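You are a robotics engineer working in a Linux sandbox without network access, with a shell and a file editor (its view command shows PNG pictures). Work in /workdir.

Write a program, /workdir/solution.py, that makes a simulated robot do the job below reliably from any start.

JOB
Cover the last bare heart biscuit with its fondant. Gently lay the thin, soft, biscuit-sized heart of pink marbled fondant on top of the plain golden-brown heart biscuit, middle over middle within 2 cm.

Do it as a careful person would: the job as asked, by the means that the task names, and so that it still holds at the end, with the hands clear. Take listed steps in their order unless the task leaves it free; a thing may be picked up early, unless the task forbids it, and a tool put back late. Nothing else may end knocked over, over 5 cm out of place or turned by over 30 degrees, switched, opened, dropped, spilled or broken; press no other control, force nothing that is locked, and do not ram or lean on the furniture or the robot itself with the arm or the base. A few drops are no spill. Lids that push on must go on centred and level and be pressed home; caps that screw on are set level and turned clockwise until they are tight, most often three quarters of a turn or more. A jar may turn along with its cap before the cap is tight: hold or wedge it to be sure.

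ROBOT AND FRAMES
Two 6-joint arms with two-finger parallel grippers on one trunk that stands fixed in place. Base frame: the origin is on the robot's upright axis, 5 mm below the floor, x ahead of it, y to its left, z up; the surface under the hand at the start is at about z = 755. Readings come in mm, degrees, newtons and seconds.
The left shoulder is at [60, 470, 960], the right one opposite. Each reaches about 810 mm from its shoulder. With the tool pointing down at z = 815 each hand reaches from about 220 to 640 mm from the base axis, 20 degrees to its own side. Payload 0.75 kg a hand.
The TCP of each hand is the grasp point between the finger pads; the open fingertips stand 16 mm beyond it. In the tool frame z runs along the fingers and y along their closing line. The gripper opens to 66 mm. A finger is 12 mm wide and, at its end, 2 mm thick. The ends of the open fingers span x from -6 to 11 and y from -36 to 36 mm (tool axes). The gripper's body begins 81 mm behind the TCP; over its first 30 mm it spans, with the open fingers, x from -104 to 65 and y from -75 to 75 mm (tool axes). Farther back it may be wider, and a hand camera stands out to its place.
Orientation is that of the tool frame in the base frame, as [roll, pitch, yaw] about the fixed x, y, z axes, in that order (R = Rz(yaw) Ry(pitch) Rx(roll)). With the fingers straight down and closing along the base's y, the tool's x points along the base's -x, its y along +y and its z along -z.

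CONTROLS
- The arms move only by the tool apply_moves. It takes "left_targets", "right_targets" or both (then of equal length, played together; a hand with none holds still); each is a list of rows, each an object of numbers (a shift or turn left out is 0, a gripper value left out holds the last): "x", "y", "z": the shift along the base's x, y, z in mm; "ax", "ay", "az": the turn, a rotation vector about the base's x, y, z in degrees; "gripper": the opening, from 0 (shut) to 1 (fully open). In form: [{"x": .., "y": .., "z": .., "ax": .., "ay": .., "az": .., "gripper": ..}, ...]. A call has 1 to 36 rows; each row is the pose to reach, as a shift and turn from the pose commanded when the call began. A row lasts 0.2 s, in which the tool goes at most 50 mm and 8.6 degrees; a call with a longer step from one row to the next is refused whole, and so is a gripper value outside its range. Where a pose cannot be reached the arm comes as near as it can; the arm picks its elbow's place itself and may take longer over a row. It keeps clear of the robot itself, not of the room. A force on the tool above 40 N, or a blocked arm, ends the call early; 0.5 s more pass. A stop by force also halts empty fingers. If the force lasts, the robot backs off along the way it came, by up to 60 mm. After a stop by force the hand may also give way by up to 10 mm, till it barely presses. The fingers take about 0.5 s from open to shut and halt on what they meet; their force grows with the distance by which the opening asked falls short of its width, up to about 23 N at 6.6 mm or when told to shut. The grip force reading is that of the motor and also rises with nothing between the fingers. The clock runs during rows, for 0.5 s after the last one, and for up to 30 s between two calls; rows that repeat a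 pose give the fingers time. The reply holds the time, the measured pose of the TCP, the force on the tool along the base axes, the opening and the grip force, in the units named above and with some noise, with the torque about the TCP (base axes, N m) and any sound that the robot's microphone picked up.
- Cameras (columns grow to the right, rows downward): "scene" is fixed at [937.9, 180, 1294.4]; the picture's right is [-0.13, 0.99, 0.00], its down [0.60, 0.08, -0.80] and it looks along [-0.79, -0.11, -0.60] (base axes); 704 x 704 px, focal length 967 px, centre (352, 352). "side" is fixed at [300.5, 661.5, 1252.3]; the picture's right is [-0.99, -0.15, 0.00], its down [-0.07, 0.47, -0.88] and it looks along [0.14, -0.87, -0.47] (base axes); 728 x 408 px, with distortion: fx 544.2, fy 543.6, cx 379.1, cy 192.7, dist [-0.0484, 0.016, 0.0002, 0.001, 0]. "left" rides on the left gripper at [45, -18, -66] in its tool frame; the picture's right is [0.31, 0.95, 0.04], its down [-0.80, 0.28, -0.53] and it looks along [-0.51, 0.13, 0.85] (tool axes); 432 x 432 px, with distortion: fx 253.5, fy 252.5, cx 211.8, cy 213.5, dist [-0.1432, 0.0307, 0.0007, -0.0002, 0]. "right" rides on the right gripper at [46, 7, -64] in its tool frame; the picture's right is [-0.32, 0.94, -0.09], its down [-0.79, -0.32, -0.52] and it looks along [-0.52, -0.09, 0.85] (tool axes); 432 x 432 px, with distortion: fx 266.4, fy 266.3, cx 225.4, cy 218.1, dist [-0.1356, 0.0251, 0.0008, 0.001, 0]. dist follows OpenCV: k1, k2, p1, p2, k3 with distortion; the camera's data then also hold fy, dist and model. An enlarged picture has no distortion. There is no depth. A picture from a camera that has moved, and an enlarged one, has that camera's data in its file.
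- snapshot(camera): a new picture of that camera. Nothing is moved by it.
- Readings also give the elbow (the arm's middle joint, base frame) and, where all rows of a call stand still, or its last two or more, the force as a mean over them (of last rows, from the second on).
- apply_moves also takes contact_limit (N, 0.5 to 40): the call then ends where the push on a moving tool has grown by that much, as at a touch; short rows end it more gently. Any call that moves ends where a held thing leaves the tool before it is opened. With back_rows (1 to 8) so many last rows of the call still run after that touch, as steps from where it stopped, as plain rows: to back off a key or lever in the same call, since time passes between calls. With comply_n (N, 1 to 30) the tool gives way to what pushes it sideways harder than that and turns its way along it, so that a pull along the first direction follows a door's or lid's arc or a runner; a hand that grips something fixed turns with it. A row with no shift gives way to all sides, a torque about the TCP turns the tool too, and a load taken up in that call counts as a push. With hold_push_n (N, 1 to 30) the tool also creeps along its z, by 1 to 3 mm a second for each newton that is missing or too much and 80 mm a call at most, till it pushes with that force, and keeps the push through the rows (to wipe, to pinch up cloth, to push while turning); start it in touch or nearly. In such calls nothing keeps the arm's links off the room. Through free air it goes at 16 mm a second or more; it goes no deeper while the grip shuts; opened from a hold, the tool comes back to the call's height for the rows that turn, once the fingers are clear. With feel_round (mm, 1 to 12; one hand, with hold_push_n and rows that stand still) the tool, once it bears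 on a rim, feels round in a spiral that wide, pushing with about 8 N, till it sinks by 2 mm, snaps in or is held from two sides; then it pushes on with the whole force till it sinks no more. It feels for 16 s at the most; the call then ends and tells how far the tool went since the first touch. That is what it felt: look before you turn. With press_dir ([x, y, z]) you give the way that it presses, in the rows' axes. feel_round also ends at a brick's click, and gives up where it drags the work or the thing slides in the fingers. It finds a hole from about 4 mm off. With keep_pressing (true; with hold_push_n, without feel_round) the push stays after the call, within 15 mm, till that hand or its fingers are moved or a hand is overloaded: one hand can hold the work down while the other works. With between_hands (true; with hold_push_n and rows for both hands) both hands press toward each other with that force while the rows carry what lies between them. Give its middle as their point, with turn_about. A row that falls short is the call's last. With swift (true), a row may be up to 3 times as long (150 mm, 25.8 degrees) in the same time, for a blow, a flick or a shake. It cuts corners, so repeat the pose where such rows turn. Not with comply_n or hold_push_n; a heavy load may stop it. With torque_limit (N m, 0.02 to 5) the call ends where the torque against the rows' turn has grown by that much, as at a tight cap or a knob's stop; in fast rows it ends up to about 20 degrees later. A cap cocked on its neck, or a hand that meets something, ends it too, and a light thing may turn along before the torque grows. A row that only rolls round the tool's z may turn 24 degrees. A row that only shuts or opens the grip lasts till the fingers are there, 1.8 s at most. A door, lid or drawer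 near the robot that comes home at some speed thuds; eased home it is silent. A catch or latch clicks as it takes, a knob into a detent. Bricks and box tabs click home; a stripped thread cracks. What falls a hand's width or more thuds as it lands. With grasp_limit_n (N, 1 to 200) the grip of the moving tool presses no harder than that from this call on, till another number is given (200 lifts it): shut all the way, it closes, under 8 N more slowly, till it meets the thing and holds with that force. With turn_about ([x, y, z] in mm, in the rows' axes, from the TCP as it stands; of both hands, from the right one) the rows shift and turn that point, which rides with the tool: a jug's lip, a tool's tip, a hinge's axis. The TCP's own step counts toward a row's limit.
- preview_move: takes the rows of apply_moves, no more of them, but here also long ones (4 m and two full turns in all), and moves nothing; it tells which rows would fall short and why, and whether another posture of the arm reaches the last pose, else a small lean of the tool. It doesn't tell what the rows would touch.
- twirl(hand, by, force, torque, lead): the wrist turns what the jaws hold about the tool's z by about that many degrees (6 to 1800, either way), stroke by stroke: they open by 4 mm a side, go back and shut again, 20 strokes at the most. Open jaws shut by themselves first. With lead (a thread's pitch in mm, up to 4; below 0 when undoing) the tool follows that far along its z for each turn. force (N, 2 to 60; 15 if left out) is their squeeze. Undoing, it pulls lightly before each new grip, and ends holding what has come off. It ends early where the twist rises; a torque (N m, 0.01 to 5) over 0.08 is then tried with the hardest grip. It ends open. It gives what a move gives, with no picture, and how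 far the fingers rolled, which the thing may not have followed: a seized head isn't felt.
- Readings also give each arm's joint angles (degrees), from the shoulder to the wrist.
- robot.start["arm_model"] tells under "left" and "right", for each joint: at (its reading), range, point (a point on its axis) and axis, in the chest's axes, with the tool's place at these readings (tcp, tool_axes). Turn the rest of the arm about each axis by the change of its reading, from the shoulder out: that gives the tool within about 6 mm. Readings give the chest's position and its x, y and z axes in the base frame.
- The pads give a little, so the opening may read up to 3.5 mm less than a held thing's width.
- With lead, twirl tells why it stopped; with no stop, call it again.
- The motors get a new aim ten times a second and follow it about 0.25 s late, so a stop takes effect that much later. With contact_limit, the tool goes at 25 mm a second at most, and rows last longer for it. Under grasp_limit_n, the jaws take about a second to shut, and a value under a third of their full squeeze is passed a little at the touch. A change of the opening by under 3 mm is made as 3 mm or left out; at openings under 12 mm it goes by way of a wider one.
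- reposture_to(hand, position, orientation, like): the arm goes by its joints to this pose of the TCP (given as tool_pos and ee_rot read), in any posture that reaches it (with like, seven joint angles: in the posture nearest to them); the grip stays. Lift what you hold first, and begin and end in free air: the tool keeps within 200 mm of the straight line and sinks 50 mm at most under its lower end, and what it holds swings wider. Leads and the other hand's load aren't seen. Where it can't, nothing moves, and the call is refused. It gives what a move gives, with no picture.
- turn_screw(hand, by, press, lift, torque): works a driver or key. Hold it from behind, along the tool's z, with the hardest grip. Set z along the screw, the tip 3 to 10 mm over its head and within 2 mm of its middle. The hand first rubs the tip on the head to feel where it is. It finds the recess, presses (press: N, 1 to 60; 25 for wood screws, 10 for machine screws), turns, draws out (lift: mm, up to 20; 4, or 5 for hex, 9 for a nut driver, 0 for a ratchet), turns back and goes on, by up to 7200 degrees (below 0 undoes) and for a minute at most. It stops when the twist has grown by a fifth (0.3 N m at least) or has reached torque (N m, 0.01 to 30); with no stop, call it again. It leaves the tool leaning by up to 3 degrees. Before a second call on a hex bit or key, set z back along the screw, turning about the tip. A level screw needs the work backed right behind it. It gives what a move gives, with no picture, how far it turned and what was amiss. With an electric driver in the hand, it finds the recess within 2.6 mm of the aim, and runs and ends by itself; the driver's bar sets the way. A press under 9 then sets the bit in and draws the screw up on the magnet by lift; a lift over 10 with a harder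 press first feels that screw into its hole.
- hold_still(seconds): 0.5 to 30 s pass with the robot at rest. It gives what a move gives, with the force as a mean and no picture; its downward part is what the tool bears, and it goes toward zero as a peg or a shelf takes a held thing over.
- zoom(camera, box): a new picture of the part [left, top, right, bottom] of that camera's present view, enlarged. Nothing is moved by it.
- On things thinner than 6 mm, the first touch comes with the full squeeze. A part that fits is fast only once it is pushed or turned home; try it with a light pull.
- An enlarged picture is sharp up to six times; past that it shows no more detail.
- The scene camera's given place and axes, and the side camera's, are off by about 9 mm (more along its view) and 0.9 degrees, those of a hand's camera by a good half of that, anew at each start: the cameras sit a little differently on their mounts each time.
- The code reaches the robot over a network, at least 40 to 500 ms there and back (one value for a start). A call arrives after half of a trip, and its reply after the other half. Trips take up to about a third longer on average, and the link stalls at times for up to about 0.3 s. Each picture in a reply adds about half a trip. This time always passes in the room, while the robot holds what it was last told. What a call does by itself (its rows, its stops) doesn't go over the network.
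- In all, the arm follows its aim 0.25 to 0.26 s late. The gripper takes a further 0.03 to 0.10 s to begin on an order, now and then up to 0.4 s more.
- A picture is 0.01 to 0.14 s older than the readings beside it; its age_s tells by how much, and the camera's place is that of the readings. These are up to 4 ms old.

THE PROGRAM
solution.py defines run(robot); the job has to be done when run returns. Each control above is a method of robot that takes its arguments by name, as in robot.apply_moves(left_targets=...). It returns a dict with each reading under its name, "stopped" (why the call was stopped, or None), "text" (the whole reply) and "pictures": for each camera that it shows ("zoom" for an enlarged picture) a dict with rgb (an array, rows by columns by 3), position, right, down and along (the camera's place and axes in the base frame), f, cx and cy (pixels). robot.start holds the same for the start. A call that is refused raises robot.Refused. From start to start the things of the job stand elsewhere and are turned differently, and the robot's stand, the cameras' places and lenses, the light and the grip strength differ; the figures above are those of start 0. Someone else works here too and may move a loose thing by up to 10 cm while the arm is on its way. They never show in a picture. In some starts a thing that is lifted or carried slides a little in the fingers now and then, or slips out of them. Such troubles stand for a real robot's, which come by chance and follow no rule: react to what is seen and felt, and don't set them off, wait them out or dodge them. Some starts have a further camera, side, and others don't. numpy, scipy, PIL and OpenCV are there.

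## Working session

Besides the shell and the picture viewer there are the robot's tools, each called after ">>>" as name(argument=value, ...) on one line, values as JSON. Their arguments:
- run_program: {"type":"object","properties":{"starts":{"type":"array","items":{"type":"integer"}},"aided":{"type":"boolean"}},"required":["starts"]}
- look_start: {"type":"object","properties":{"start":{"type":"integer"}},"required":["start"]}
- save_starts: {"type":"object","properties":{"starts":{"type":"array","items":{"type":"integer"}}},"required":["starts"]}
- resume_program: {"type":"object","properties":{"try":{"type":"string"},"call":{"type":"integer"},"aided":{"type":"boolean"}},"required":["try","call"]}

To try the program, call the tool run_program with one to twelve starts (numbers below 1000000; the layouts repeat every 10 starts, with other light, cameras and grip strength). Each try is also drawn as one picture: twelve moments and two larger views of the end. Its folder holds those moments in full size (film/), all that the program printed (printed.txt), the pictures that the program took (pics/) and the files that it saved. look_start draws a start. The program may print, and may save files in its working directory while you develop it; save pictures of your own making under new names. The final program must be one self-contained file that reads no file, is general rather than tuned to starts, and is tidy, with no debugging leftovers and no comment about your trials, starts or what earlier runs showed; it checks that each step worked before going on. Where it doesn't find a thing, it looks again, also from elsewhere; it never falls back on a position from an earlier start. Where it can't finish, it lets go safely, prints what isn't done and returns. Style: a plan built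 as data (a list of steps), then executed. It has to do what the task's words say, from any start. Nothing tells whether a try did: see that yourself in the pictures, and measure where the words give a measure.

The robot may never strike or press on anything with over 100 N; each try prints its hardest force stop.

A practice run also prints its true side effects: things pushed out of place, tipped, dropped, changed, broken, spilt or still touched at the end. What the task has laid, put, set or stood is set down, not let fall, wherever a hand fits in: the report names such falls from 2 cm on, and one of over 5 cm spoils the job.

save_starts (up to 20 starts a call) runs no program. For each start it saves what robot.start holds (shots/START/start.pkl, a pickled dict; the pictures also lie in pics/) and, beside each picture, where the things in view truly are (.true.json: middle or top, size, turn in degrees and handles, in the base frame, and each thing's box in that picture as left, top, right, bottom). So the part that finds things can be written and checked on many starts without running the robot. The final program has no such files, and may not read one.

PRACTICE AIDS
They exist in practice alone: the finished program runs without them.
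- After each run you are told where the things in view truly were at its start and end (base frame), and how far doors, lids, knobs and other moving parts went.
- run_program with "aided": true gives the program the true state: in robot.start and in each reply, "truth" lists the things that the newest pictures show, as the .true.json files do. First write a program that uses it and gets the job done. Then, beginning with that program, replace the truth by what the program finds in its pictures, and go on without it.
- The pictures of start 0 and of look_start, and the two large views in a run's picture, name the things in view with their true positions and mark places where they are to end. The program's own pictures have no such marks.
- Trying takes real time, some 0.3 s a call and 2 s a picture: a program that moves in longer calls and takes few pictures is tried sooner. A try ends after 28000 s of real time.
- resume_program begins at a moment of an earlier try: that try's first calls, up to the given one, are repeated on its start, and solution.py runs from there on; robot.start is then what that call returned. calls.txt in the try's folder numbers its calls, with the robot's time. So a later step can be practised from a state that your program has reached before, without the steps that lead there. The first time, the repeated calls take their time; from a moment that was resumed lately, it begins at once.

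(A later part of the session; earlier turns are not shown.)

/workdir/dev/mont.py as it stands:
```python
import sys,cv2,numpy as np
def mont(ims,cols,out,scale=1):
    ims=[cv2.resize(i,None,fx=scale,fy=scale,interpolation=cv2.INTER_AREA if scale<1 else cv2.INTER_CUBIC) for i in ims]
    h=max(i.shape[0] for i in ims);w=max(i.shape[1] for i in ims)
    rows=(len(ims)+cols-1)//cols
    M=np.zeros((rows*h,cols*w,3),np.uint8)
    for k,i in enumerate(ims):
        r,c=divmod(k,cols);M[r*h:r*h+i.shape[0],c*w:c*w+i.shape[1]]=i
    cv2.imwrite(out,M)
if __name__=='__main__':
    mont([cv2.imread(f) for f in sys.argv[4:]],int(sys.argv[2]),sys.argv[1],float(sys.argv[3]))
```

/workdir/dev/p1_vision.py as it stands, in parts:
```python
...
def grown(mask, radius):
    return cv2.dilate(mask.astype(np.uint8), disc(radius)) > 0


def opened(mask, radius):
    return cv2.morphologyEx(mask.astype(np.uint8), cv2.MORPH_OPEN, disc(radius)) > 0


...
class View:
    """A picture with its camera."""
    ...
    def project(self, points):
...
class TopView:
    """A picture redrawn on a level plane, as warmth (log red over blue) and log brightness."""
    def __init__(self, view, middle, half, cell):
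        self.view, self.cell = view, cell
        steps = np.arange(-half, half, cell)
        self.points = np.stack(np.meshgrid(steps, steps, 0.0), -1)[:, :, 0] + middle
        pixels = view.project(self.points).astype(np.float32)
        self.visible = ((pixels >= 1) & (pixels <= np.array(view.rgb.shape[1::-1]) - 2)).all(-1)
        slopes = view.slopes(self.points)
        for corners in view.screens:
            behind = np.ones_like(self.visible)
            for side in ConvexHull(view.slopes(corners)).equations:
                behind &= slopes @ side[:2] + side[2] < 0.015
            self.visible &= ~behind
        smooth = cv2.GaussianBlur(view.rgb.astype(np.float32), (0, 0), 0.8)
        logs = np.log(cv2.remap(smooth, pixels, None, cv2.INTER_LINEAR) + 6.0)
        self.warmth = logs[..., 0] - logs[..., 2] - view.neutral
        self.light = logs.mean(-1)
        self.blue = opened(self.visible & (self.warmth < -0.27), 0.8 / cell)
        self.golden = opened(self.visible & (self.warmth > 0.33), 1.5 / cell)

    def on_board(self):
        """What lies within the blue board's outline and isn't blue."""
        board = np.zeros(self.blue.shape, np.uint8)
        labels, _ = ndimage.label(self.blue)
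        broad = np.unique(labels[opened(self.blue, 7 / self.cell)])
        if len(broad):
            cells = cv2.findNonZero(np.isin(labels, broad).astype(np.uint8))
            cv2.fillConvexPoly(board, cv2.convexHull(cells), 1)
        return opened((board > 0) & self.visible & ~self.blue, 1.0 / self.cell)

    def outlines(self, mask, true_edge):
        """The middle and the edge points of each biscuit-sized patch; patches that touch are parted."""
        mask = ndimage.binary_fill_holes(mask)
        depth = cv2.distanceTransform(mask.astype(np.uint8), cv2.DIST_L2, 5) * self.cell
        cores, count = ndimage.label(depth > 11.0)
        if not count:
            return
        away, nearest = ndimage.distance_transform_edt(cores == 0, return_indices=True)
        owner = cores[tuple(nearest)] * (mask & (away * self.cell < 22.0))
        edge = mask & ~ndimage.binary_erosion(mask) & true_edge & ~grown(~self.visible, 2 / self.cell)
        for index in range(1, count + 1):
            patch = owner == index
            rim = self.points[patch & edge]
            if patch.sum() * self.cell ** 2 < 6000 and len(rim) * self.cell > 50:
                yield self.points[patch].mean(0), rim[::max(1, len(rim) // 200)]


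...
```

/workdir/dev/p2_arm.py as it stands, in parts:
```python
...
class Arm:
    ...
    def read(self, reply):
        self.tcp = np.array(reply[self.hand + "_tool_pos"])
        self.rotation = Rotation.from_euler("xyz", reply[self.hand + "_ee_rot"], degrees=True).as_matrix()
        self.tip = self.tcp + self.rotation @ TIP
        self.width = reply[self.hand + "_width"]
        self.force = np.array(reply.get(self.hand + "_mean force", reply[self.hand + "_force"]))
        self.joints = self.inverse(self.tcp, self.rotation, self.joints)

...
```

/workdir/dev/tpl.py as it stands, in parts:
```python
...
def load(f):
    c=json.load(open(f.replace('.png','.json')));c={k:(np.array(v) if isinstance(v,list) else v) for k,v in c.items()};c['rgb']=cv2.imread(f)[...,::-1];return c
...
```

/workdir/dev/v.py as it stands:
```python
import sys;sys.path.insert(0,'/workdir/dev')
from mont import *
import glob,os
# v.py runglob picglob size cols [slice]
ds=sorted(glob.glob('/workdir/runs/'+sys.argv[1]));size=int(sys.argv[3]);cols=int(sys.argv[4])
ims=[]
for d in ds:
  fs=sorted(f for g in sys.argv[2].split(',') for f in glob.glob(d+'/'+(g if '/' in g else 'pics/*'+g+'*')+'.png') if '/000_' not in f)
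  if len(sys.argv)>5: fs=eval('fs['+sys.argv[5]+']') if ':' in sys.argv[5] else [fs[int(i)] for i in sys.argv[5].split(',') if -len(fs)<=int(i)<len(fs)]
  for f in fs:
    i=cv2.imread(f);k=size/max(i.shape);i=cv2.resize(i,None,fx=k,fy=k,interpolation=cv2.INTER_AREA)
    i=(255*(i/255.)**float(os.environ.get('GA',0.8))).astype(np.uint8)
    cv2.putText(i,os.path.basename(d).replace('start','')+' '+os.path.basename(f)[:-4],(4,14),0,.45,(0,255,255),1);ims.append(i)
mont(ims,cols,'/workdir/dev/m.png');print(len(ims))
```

View /workdir/dev/m.png

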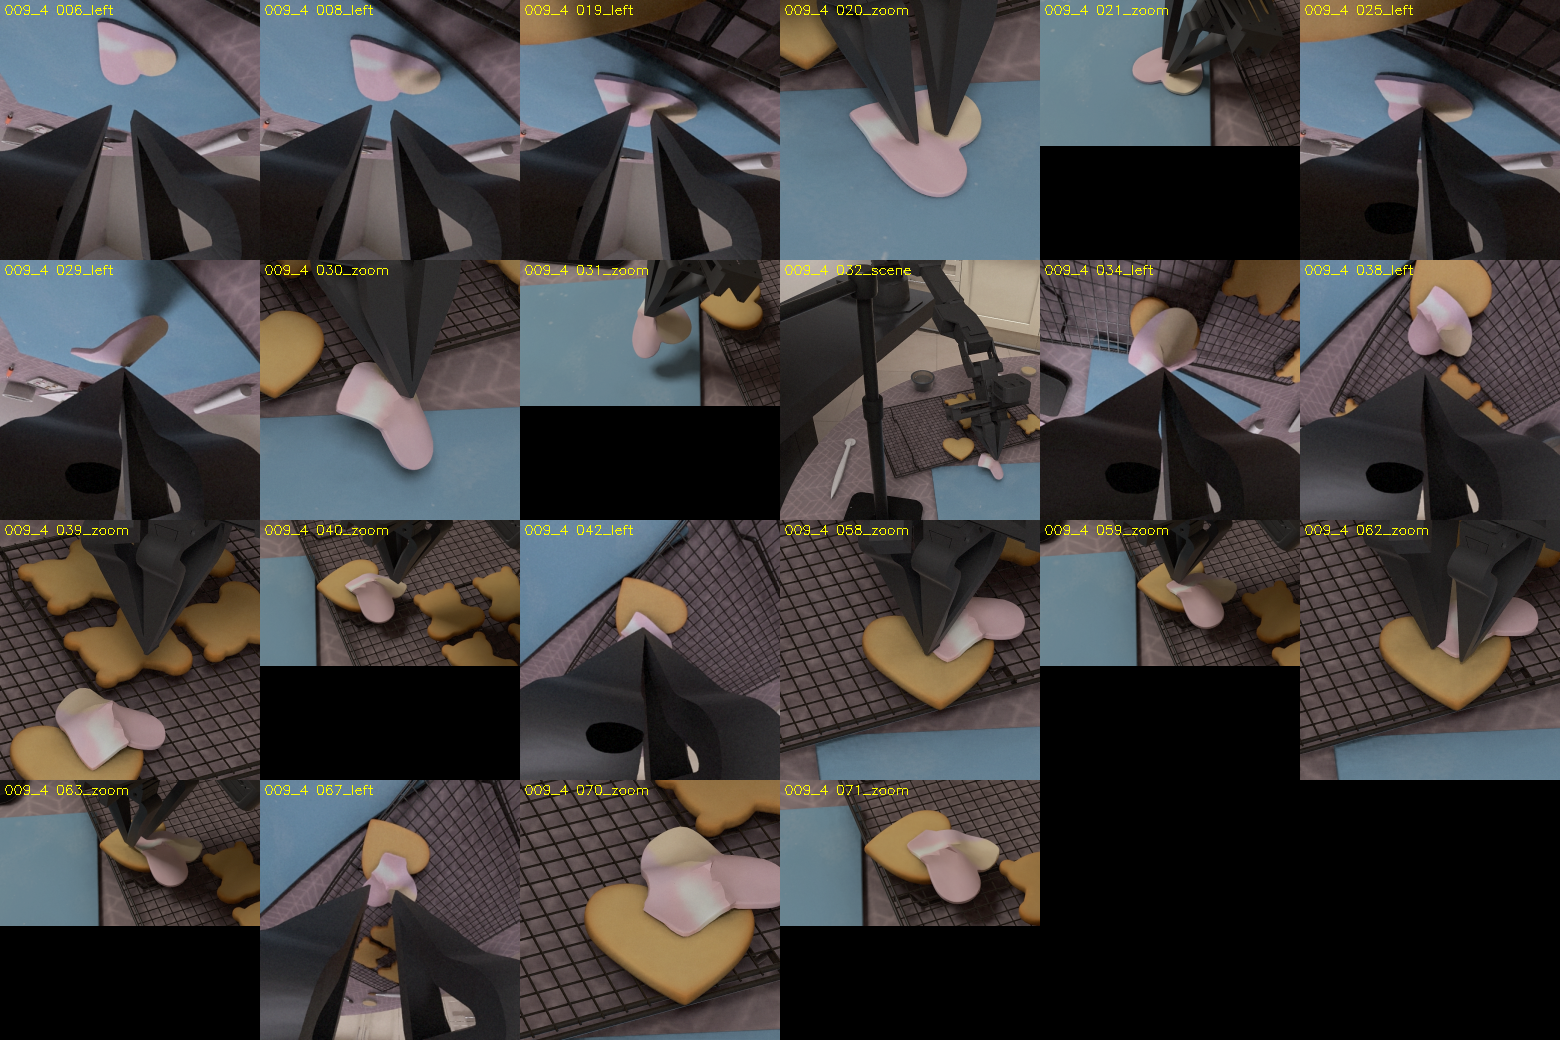

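```bash
cd /workdir; python3 dev/v.py '009_start[02]' '' 260 6 2,3,6,7,10,11,12,14,15,17,19,20; sed -n 20,42p runs/009_start4/calls.txt | cut -c1-200
```

```text
24
20 29.2 s apply_moves
21 29.4 s snapshot
22 31.4 s apply_moves
23 34.0 s apply_moves
24 34.2 s snapshot
25 34.6 s zoom
26 35.0 s zoom
27 35.5 s snapshot
28 38.0 s apply_moves
29 38.2 s snapshot
30 44.8 s apply_moves
31 46.0 s apply_moves
32 46.3 s snapshot
33 46.8 s zoom
34 47.2 s zoom
35 49.7 s apply_moves
36 50.0 s snapshot
37 52.0 s apply_moves
38 53.8 s apply_moves
39 55.2 s apply_moves
40 56.5 s apply_moves
41 57.9 s apply_moves
42 59.3 s apply_moves
```

View /workdir/dev/m.png

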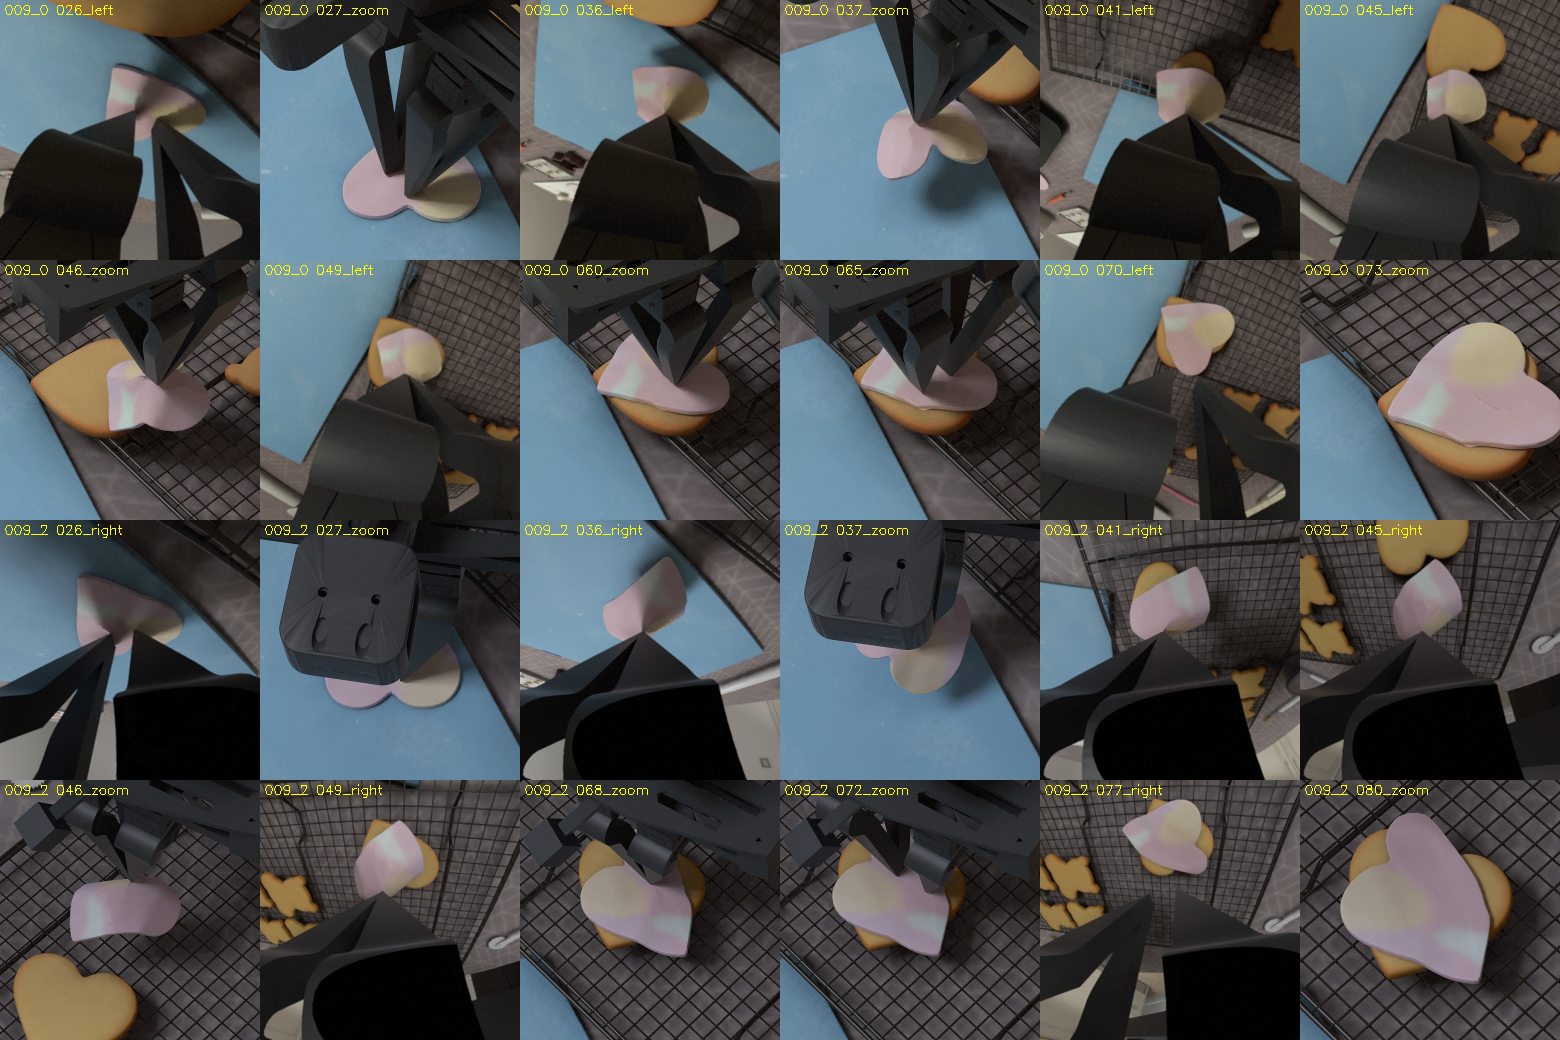

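```bash
cd /workdir; python3 - <<'E'
import sys;sys.path.insert(0,'dev')
from mont import *
import glob
ims=[]
for d in sorted(glob.glob('runs/009_*')):
    fs=sorted(f for f in glob.glob(d+'/pics/*.png') if '/000_' not in f)
    for k in(2,5,6):
        i=cv2.imread(fs[k])[50:270,110:350];ims.append(cv2.resize((255*(i/255.)**.6).astype(np.uint8),(320,300),interpolation=cv2.INTER_CUBIC))
    for k in(8,-1):
        i=cv2.imread(fs[k]);h,w=i.shape[:2];ims.append(cv2.resize(i[:,(w-h)//2:(w+h)//2],(300,300)))
mont(ims,5,'dev/m.png')
E
```

```text
(no output)
```

View /workdir/dev/m.png

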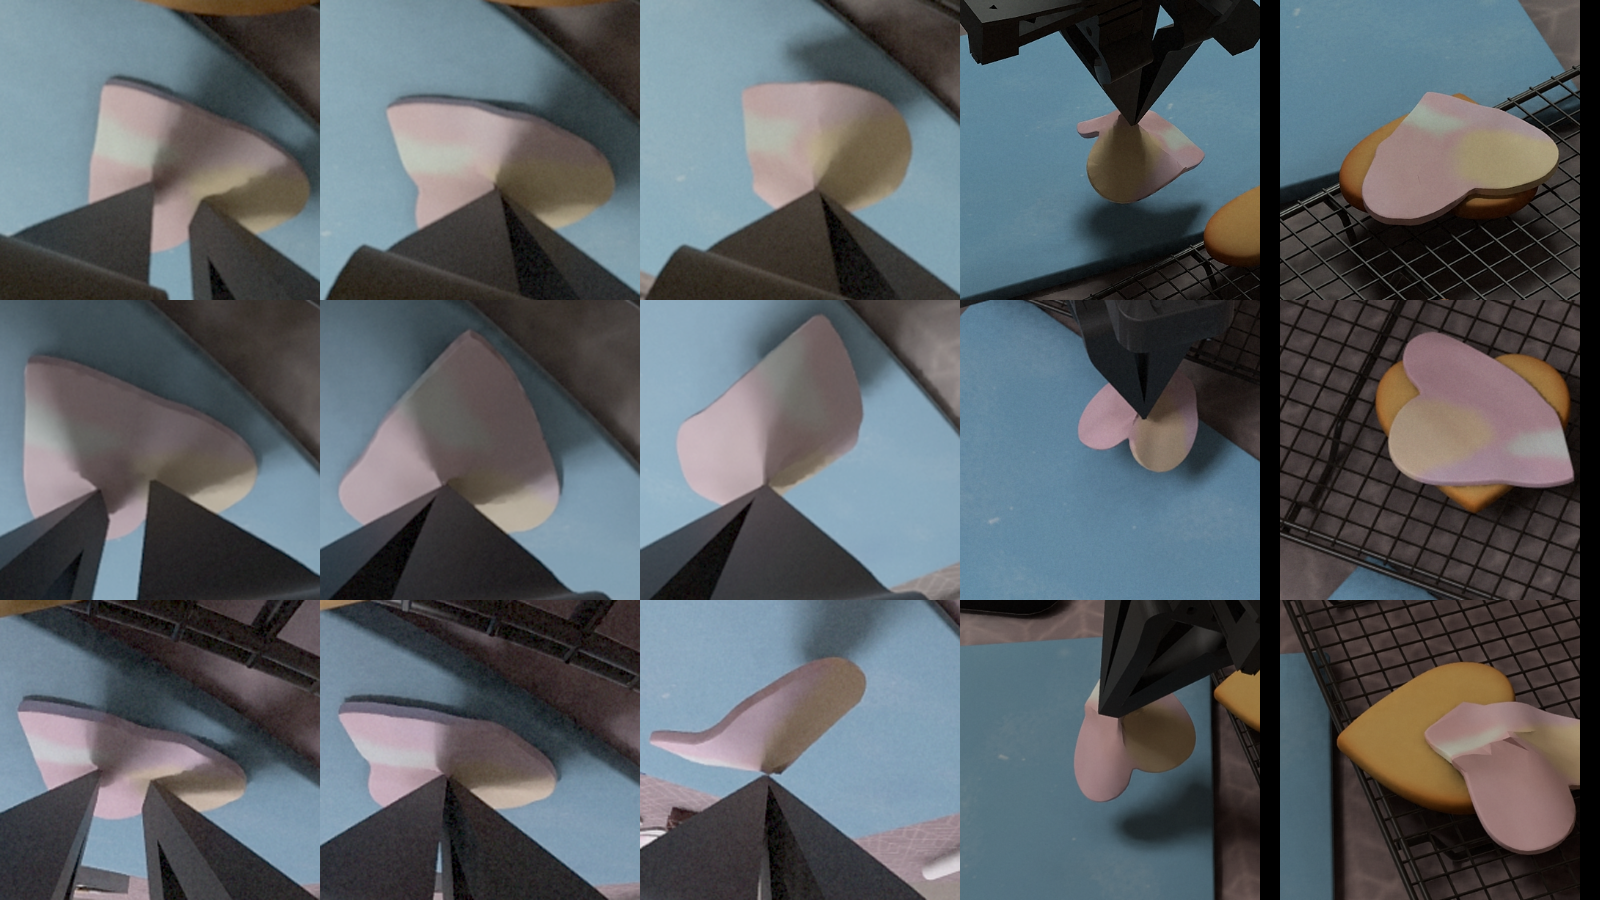

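```bash
cd /workdir; cat > dev/t_pale.py <<'E'
import json,pickle,glob,sys,cv2,time
sys.path.insert(0,'dev')
from mont import *
exec(open('dev/p1_vision.py').read()+open('dev/p2_arm.py').read())
ims=[]
for d in sorted(glob.glob('runs/009_*')):
    for e in pickle.load(open(d+'/data.pkl','rb')):
        if e['tag'] not in('over','b50','laid'):continue
        v=View.__new__(View);v.__dict__=e['view']
        L=np.log(cv2.GaussianBlur(v.rgb.astype(np.float32),(0,0),1.2)+6)[:240,90:350]
        w=L[...,0]-L[...,2]-v.neutral;g=L[...,1]-(L[...,0]+L[...,2])/2
        cm=lambda x,a,b:cv2.applyColorMap((np.clip((x-a)/(b-a),0,1)*255).astype(np.uint8),cv2.COLORMAP_TURBO)
        ims+=[cm(w,-.8,.8),cm(L[...,2],3.2,5.4)]
mont(ims,6,'dev/m.png')
E
python3 dev/t_pale.py
```

```text
(no output)
```

View /workdir/dev/m.png

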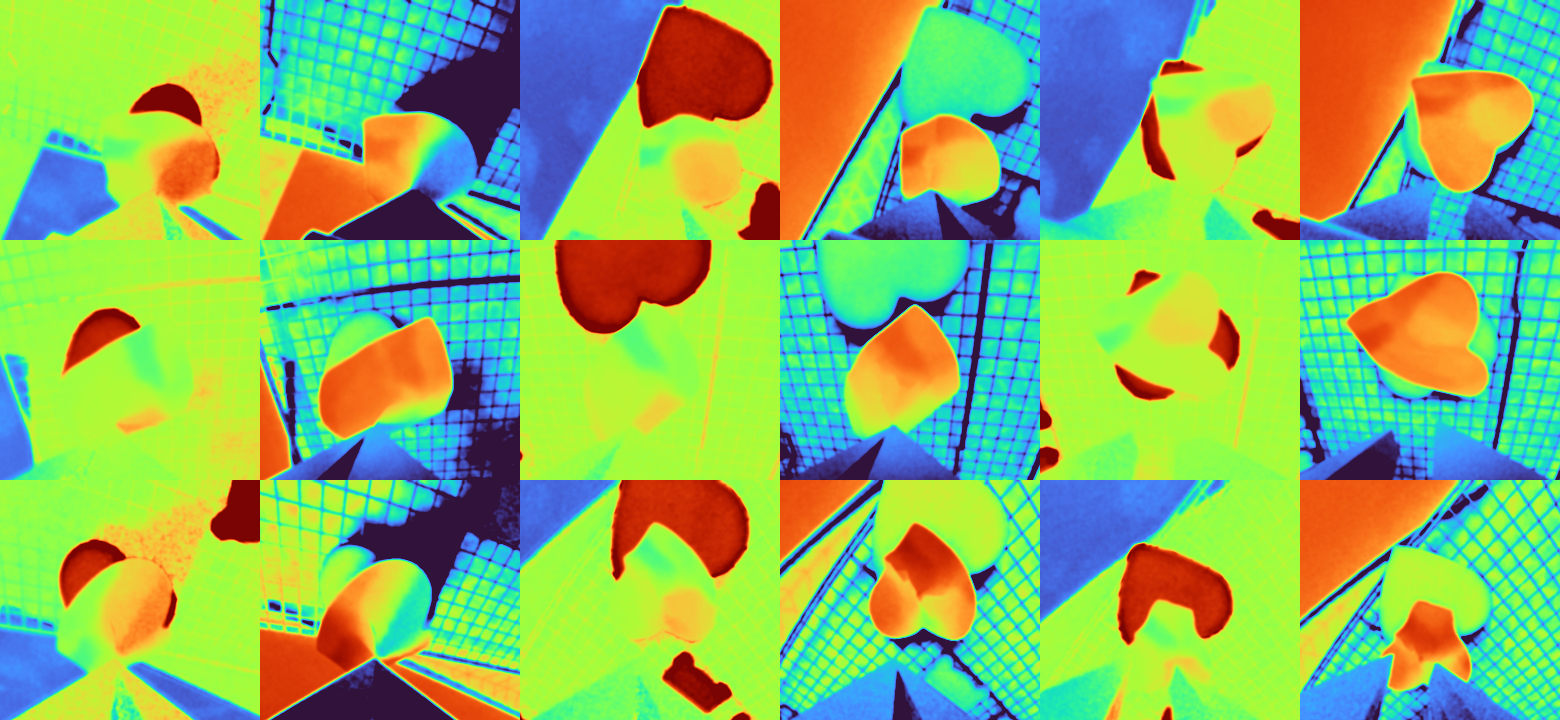

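```bash
cd /workdir; python3 - <<'E'
p='dev/p1_vision.py';s=open(p).read()
a=s.index("        self.blue = opened(");b=s.index('    def on_board')
s=s[:a]+'''        self.blue = opened(self.visible & (self.warmth < -0.27), 0.8 / cell)
        warm = opened(self.visible & (self.warmth > 0.33), 1.5 / cell)
        least = max(0.33, 0.7 * np.percentile(self.warmth[warm], 75)) if warm.any() else 0.33
        self.golden = opened(self.visible & (self.warmth > least), 1.0 / cell)

    def backdrop(self):
        """What is surely neither heart: the blue board and the rack's mesh."""
        wires = ndimage.black_tophat(self.light, size=int(3.0 / self.cell) + 1) > 0.15
        mesh = ~opened(~(wires & self.visible), 6.0 / self.cell)
        return self.blue | opened(mesh & self.visible & ~self.golden, 4.0 / self.cell)

'''+s[b:]
a=s.index("    def outlines(")
s=s[:a]+'''    def pale_patches(self):
        """Compact patches of about a biscuit's size that stand out light from what is round them, best first."""
        plain = self.visible & ~self.blue & ~self.golden
        if not plain.any():
            return []
        levels = np.arange(np.median(self.light[plain]), self.light[plain].max(), 0.08)
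        rated = []
        for mask in [self.on_board()] + [plain & (self.light > level) for level in levels]:
            labels, count = ndimage.label(opened(mask, 2.0 / self.cell))
            areas = np.bincount(labels.ravel(), minlength=count + 1) * self.cell ** 2
            for index in np.flatnonzero((areas > 800) & (areas < 4200)):
                patch = ndimage.binary_fill_holes(mask & grown(labels == index, 2.0 / self.cell))
                spread = np.linalg.eigvalsh(np.cov(self.points[patch][:, :2].T)) ** 0.5
                ring = grown(patch, 3.0 / self.cell) & ~grown(patch, 2.0 / self.cell)
                inside = ndimage.maximum_filter(self.light * patch, size=int(10.0 / self.cell))
                apart = self.visible & (~plain | (self.light < inside - 0.3))
                rating = apart[ring].mean() + 0.5 * (~self.visible)[ring].mean()
                if spread[0] > 7.0 and spread[1] < 24.0 and rating > 0.7:
                    rated.append((rating + 0.4 * min(areas[index] / 2400.0, 1.0), patch))
        patches = []
        for _, patch in sorted(rated, key=lambda item: -item[0]):
            if not any((patch & better).any() for better in patches):
                patches.append(patch)
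        return patches

'''+s[a:]
open(p,'w').write(s)
E
cat > dev/t_pale.py <<'E'
import json,pickle,glob,sys,cv2,time
sys.path.insert(0,'dev')
from mont import *
exec(open('dev/p1_vision.py').read()+open('dev/p2_arm.py').read())
ims=[]
def draw(top,tag=''):
    px=top.view.project(top.points).astype(np.float32)
    im=cv2.remap(top.view.rgb[...,::-1].copy(),px,None,cv2.INTER_LINEAR);im=(255*(im/255.)**.6).astype(np.uint8);im[~top.visible]//=3
    t=time.time();ps=top.pale_patches();t=time.time()-t
    for m,c in [(top.backdrop(),(255,0,0)),(top.golden,(0,0,255))]+[(p,(0,255,0) if i==0 else (0,255,255)) for i,p in enumerate(ps)]:
        cv2.drawContours(im,cv2.findContours(m.astype(np.uint8),cv2.RETR_LIST,cv2.CHAIN_APPROX_NONE)[0],-1,c,1)
    im=im[::-1].copy();cv2.putText(im,tag+' %.1fs'%t,(4,14),0,.45,(0,255,255),1);return im
if __name__=='__main__':
  for d in sorted(glob.glob('runs/009_*')):
    for e in pickle.load(open(d+'/data.pkl','rb')):
        if e['tag'] not in('f22','shut','over','b50','b0','laid'):continue
        v=View.__new__(View);v.__dict__=e['view']
        ims.append(draw(TopView(v,e['P'],90,.7),e['tag']))
  mont(ims,6,'dev/m.png')
E
python3 dev/t_pale.py
```

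```text
(no output)
```

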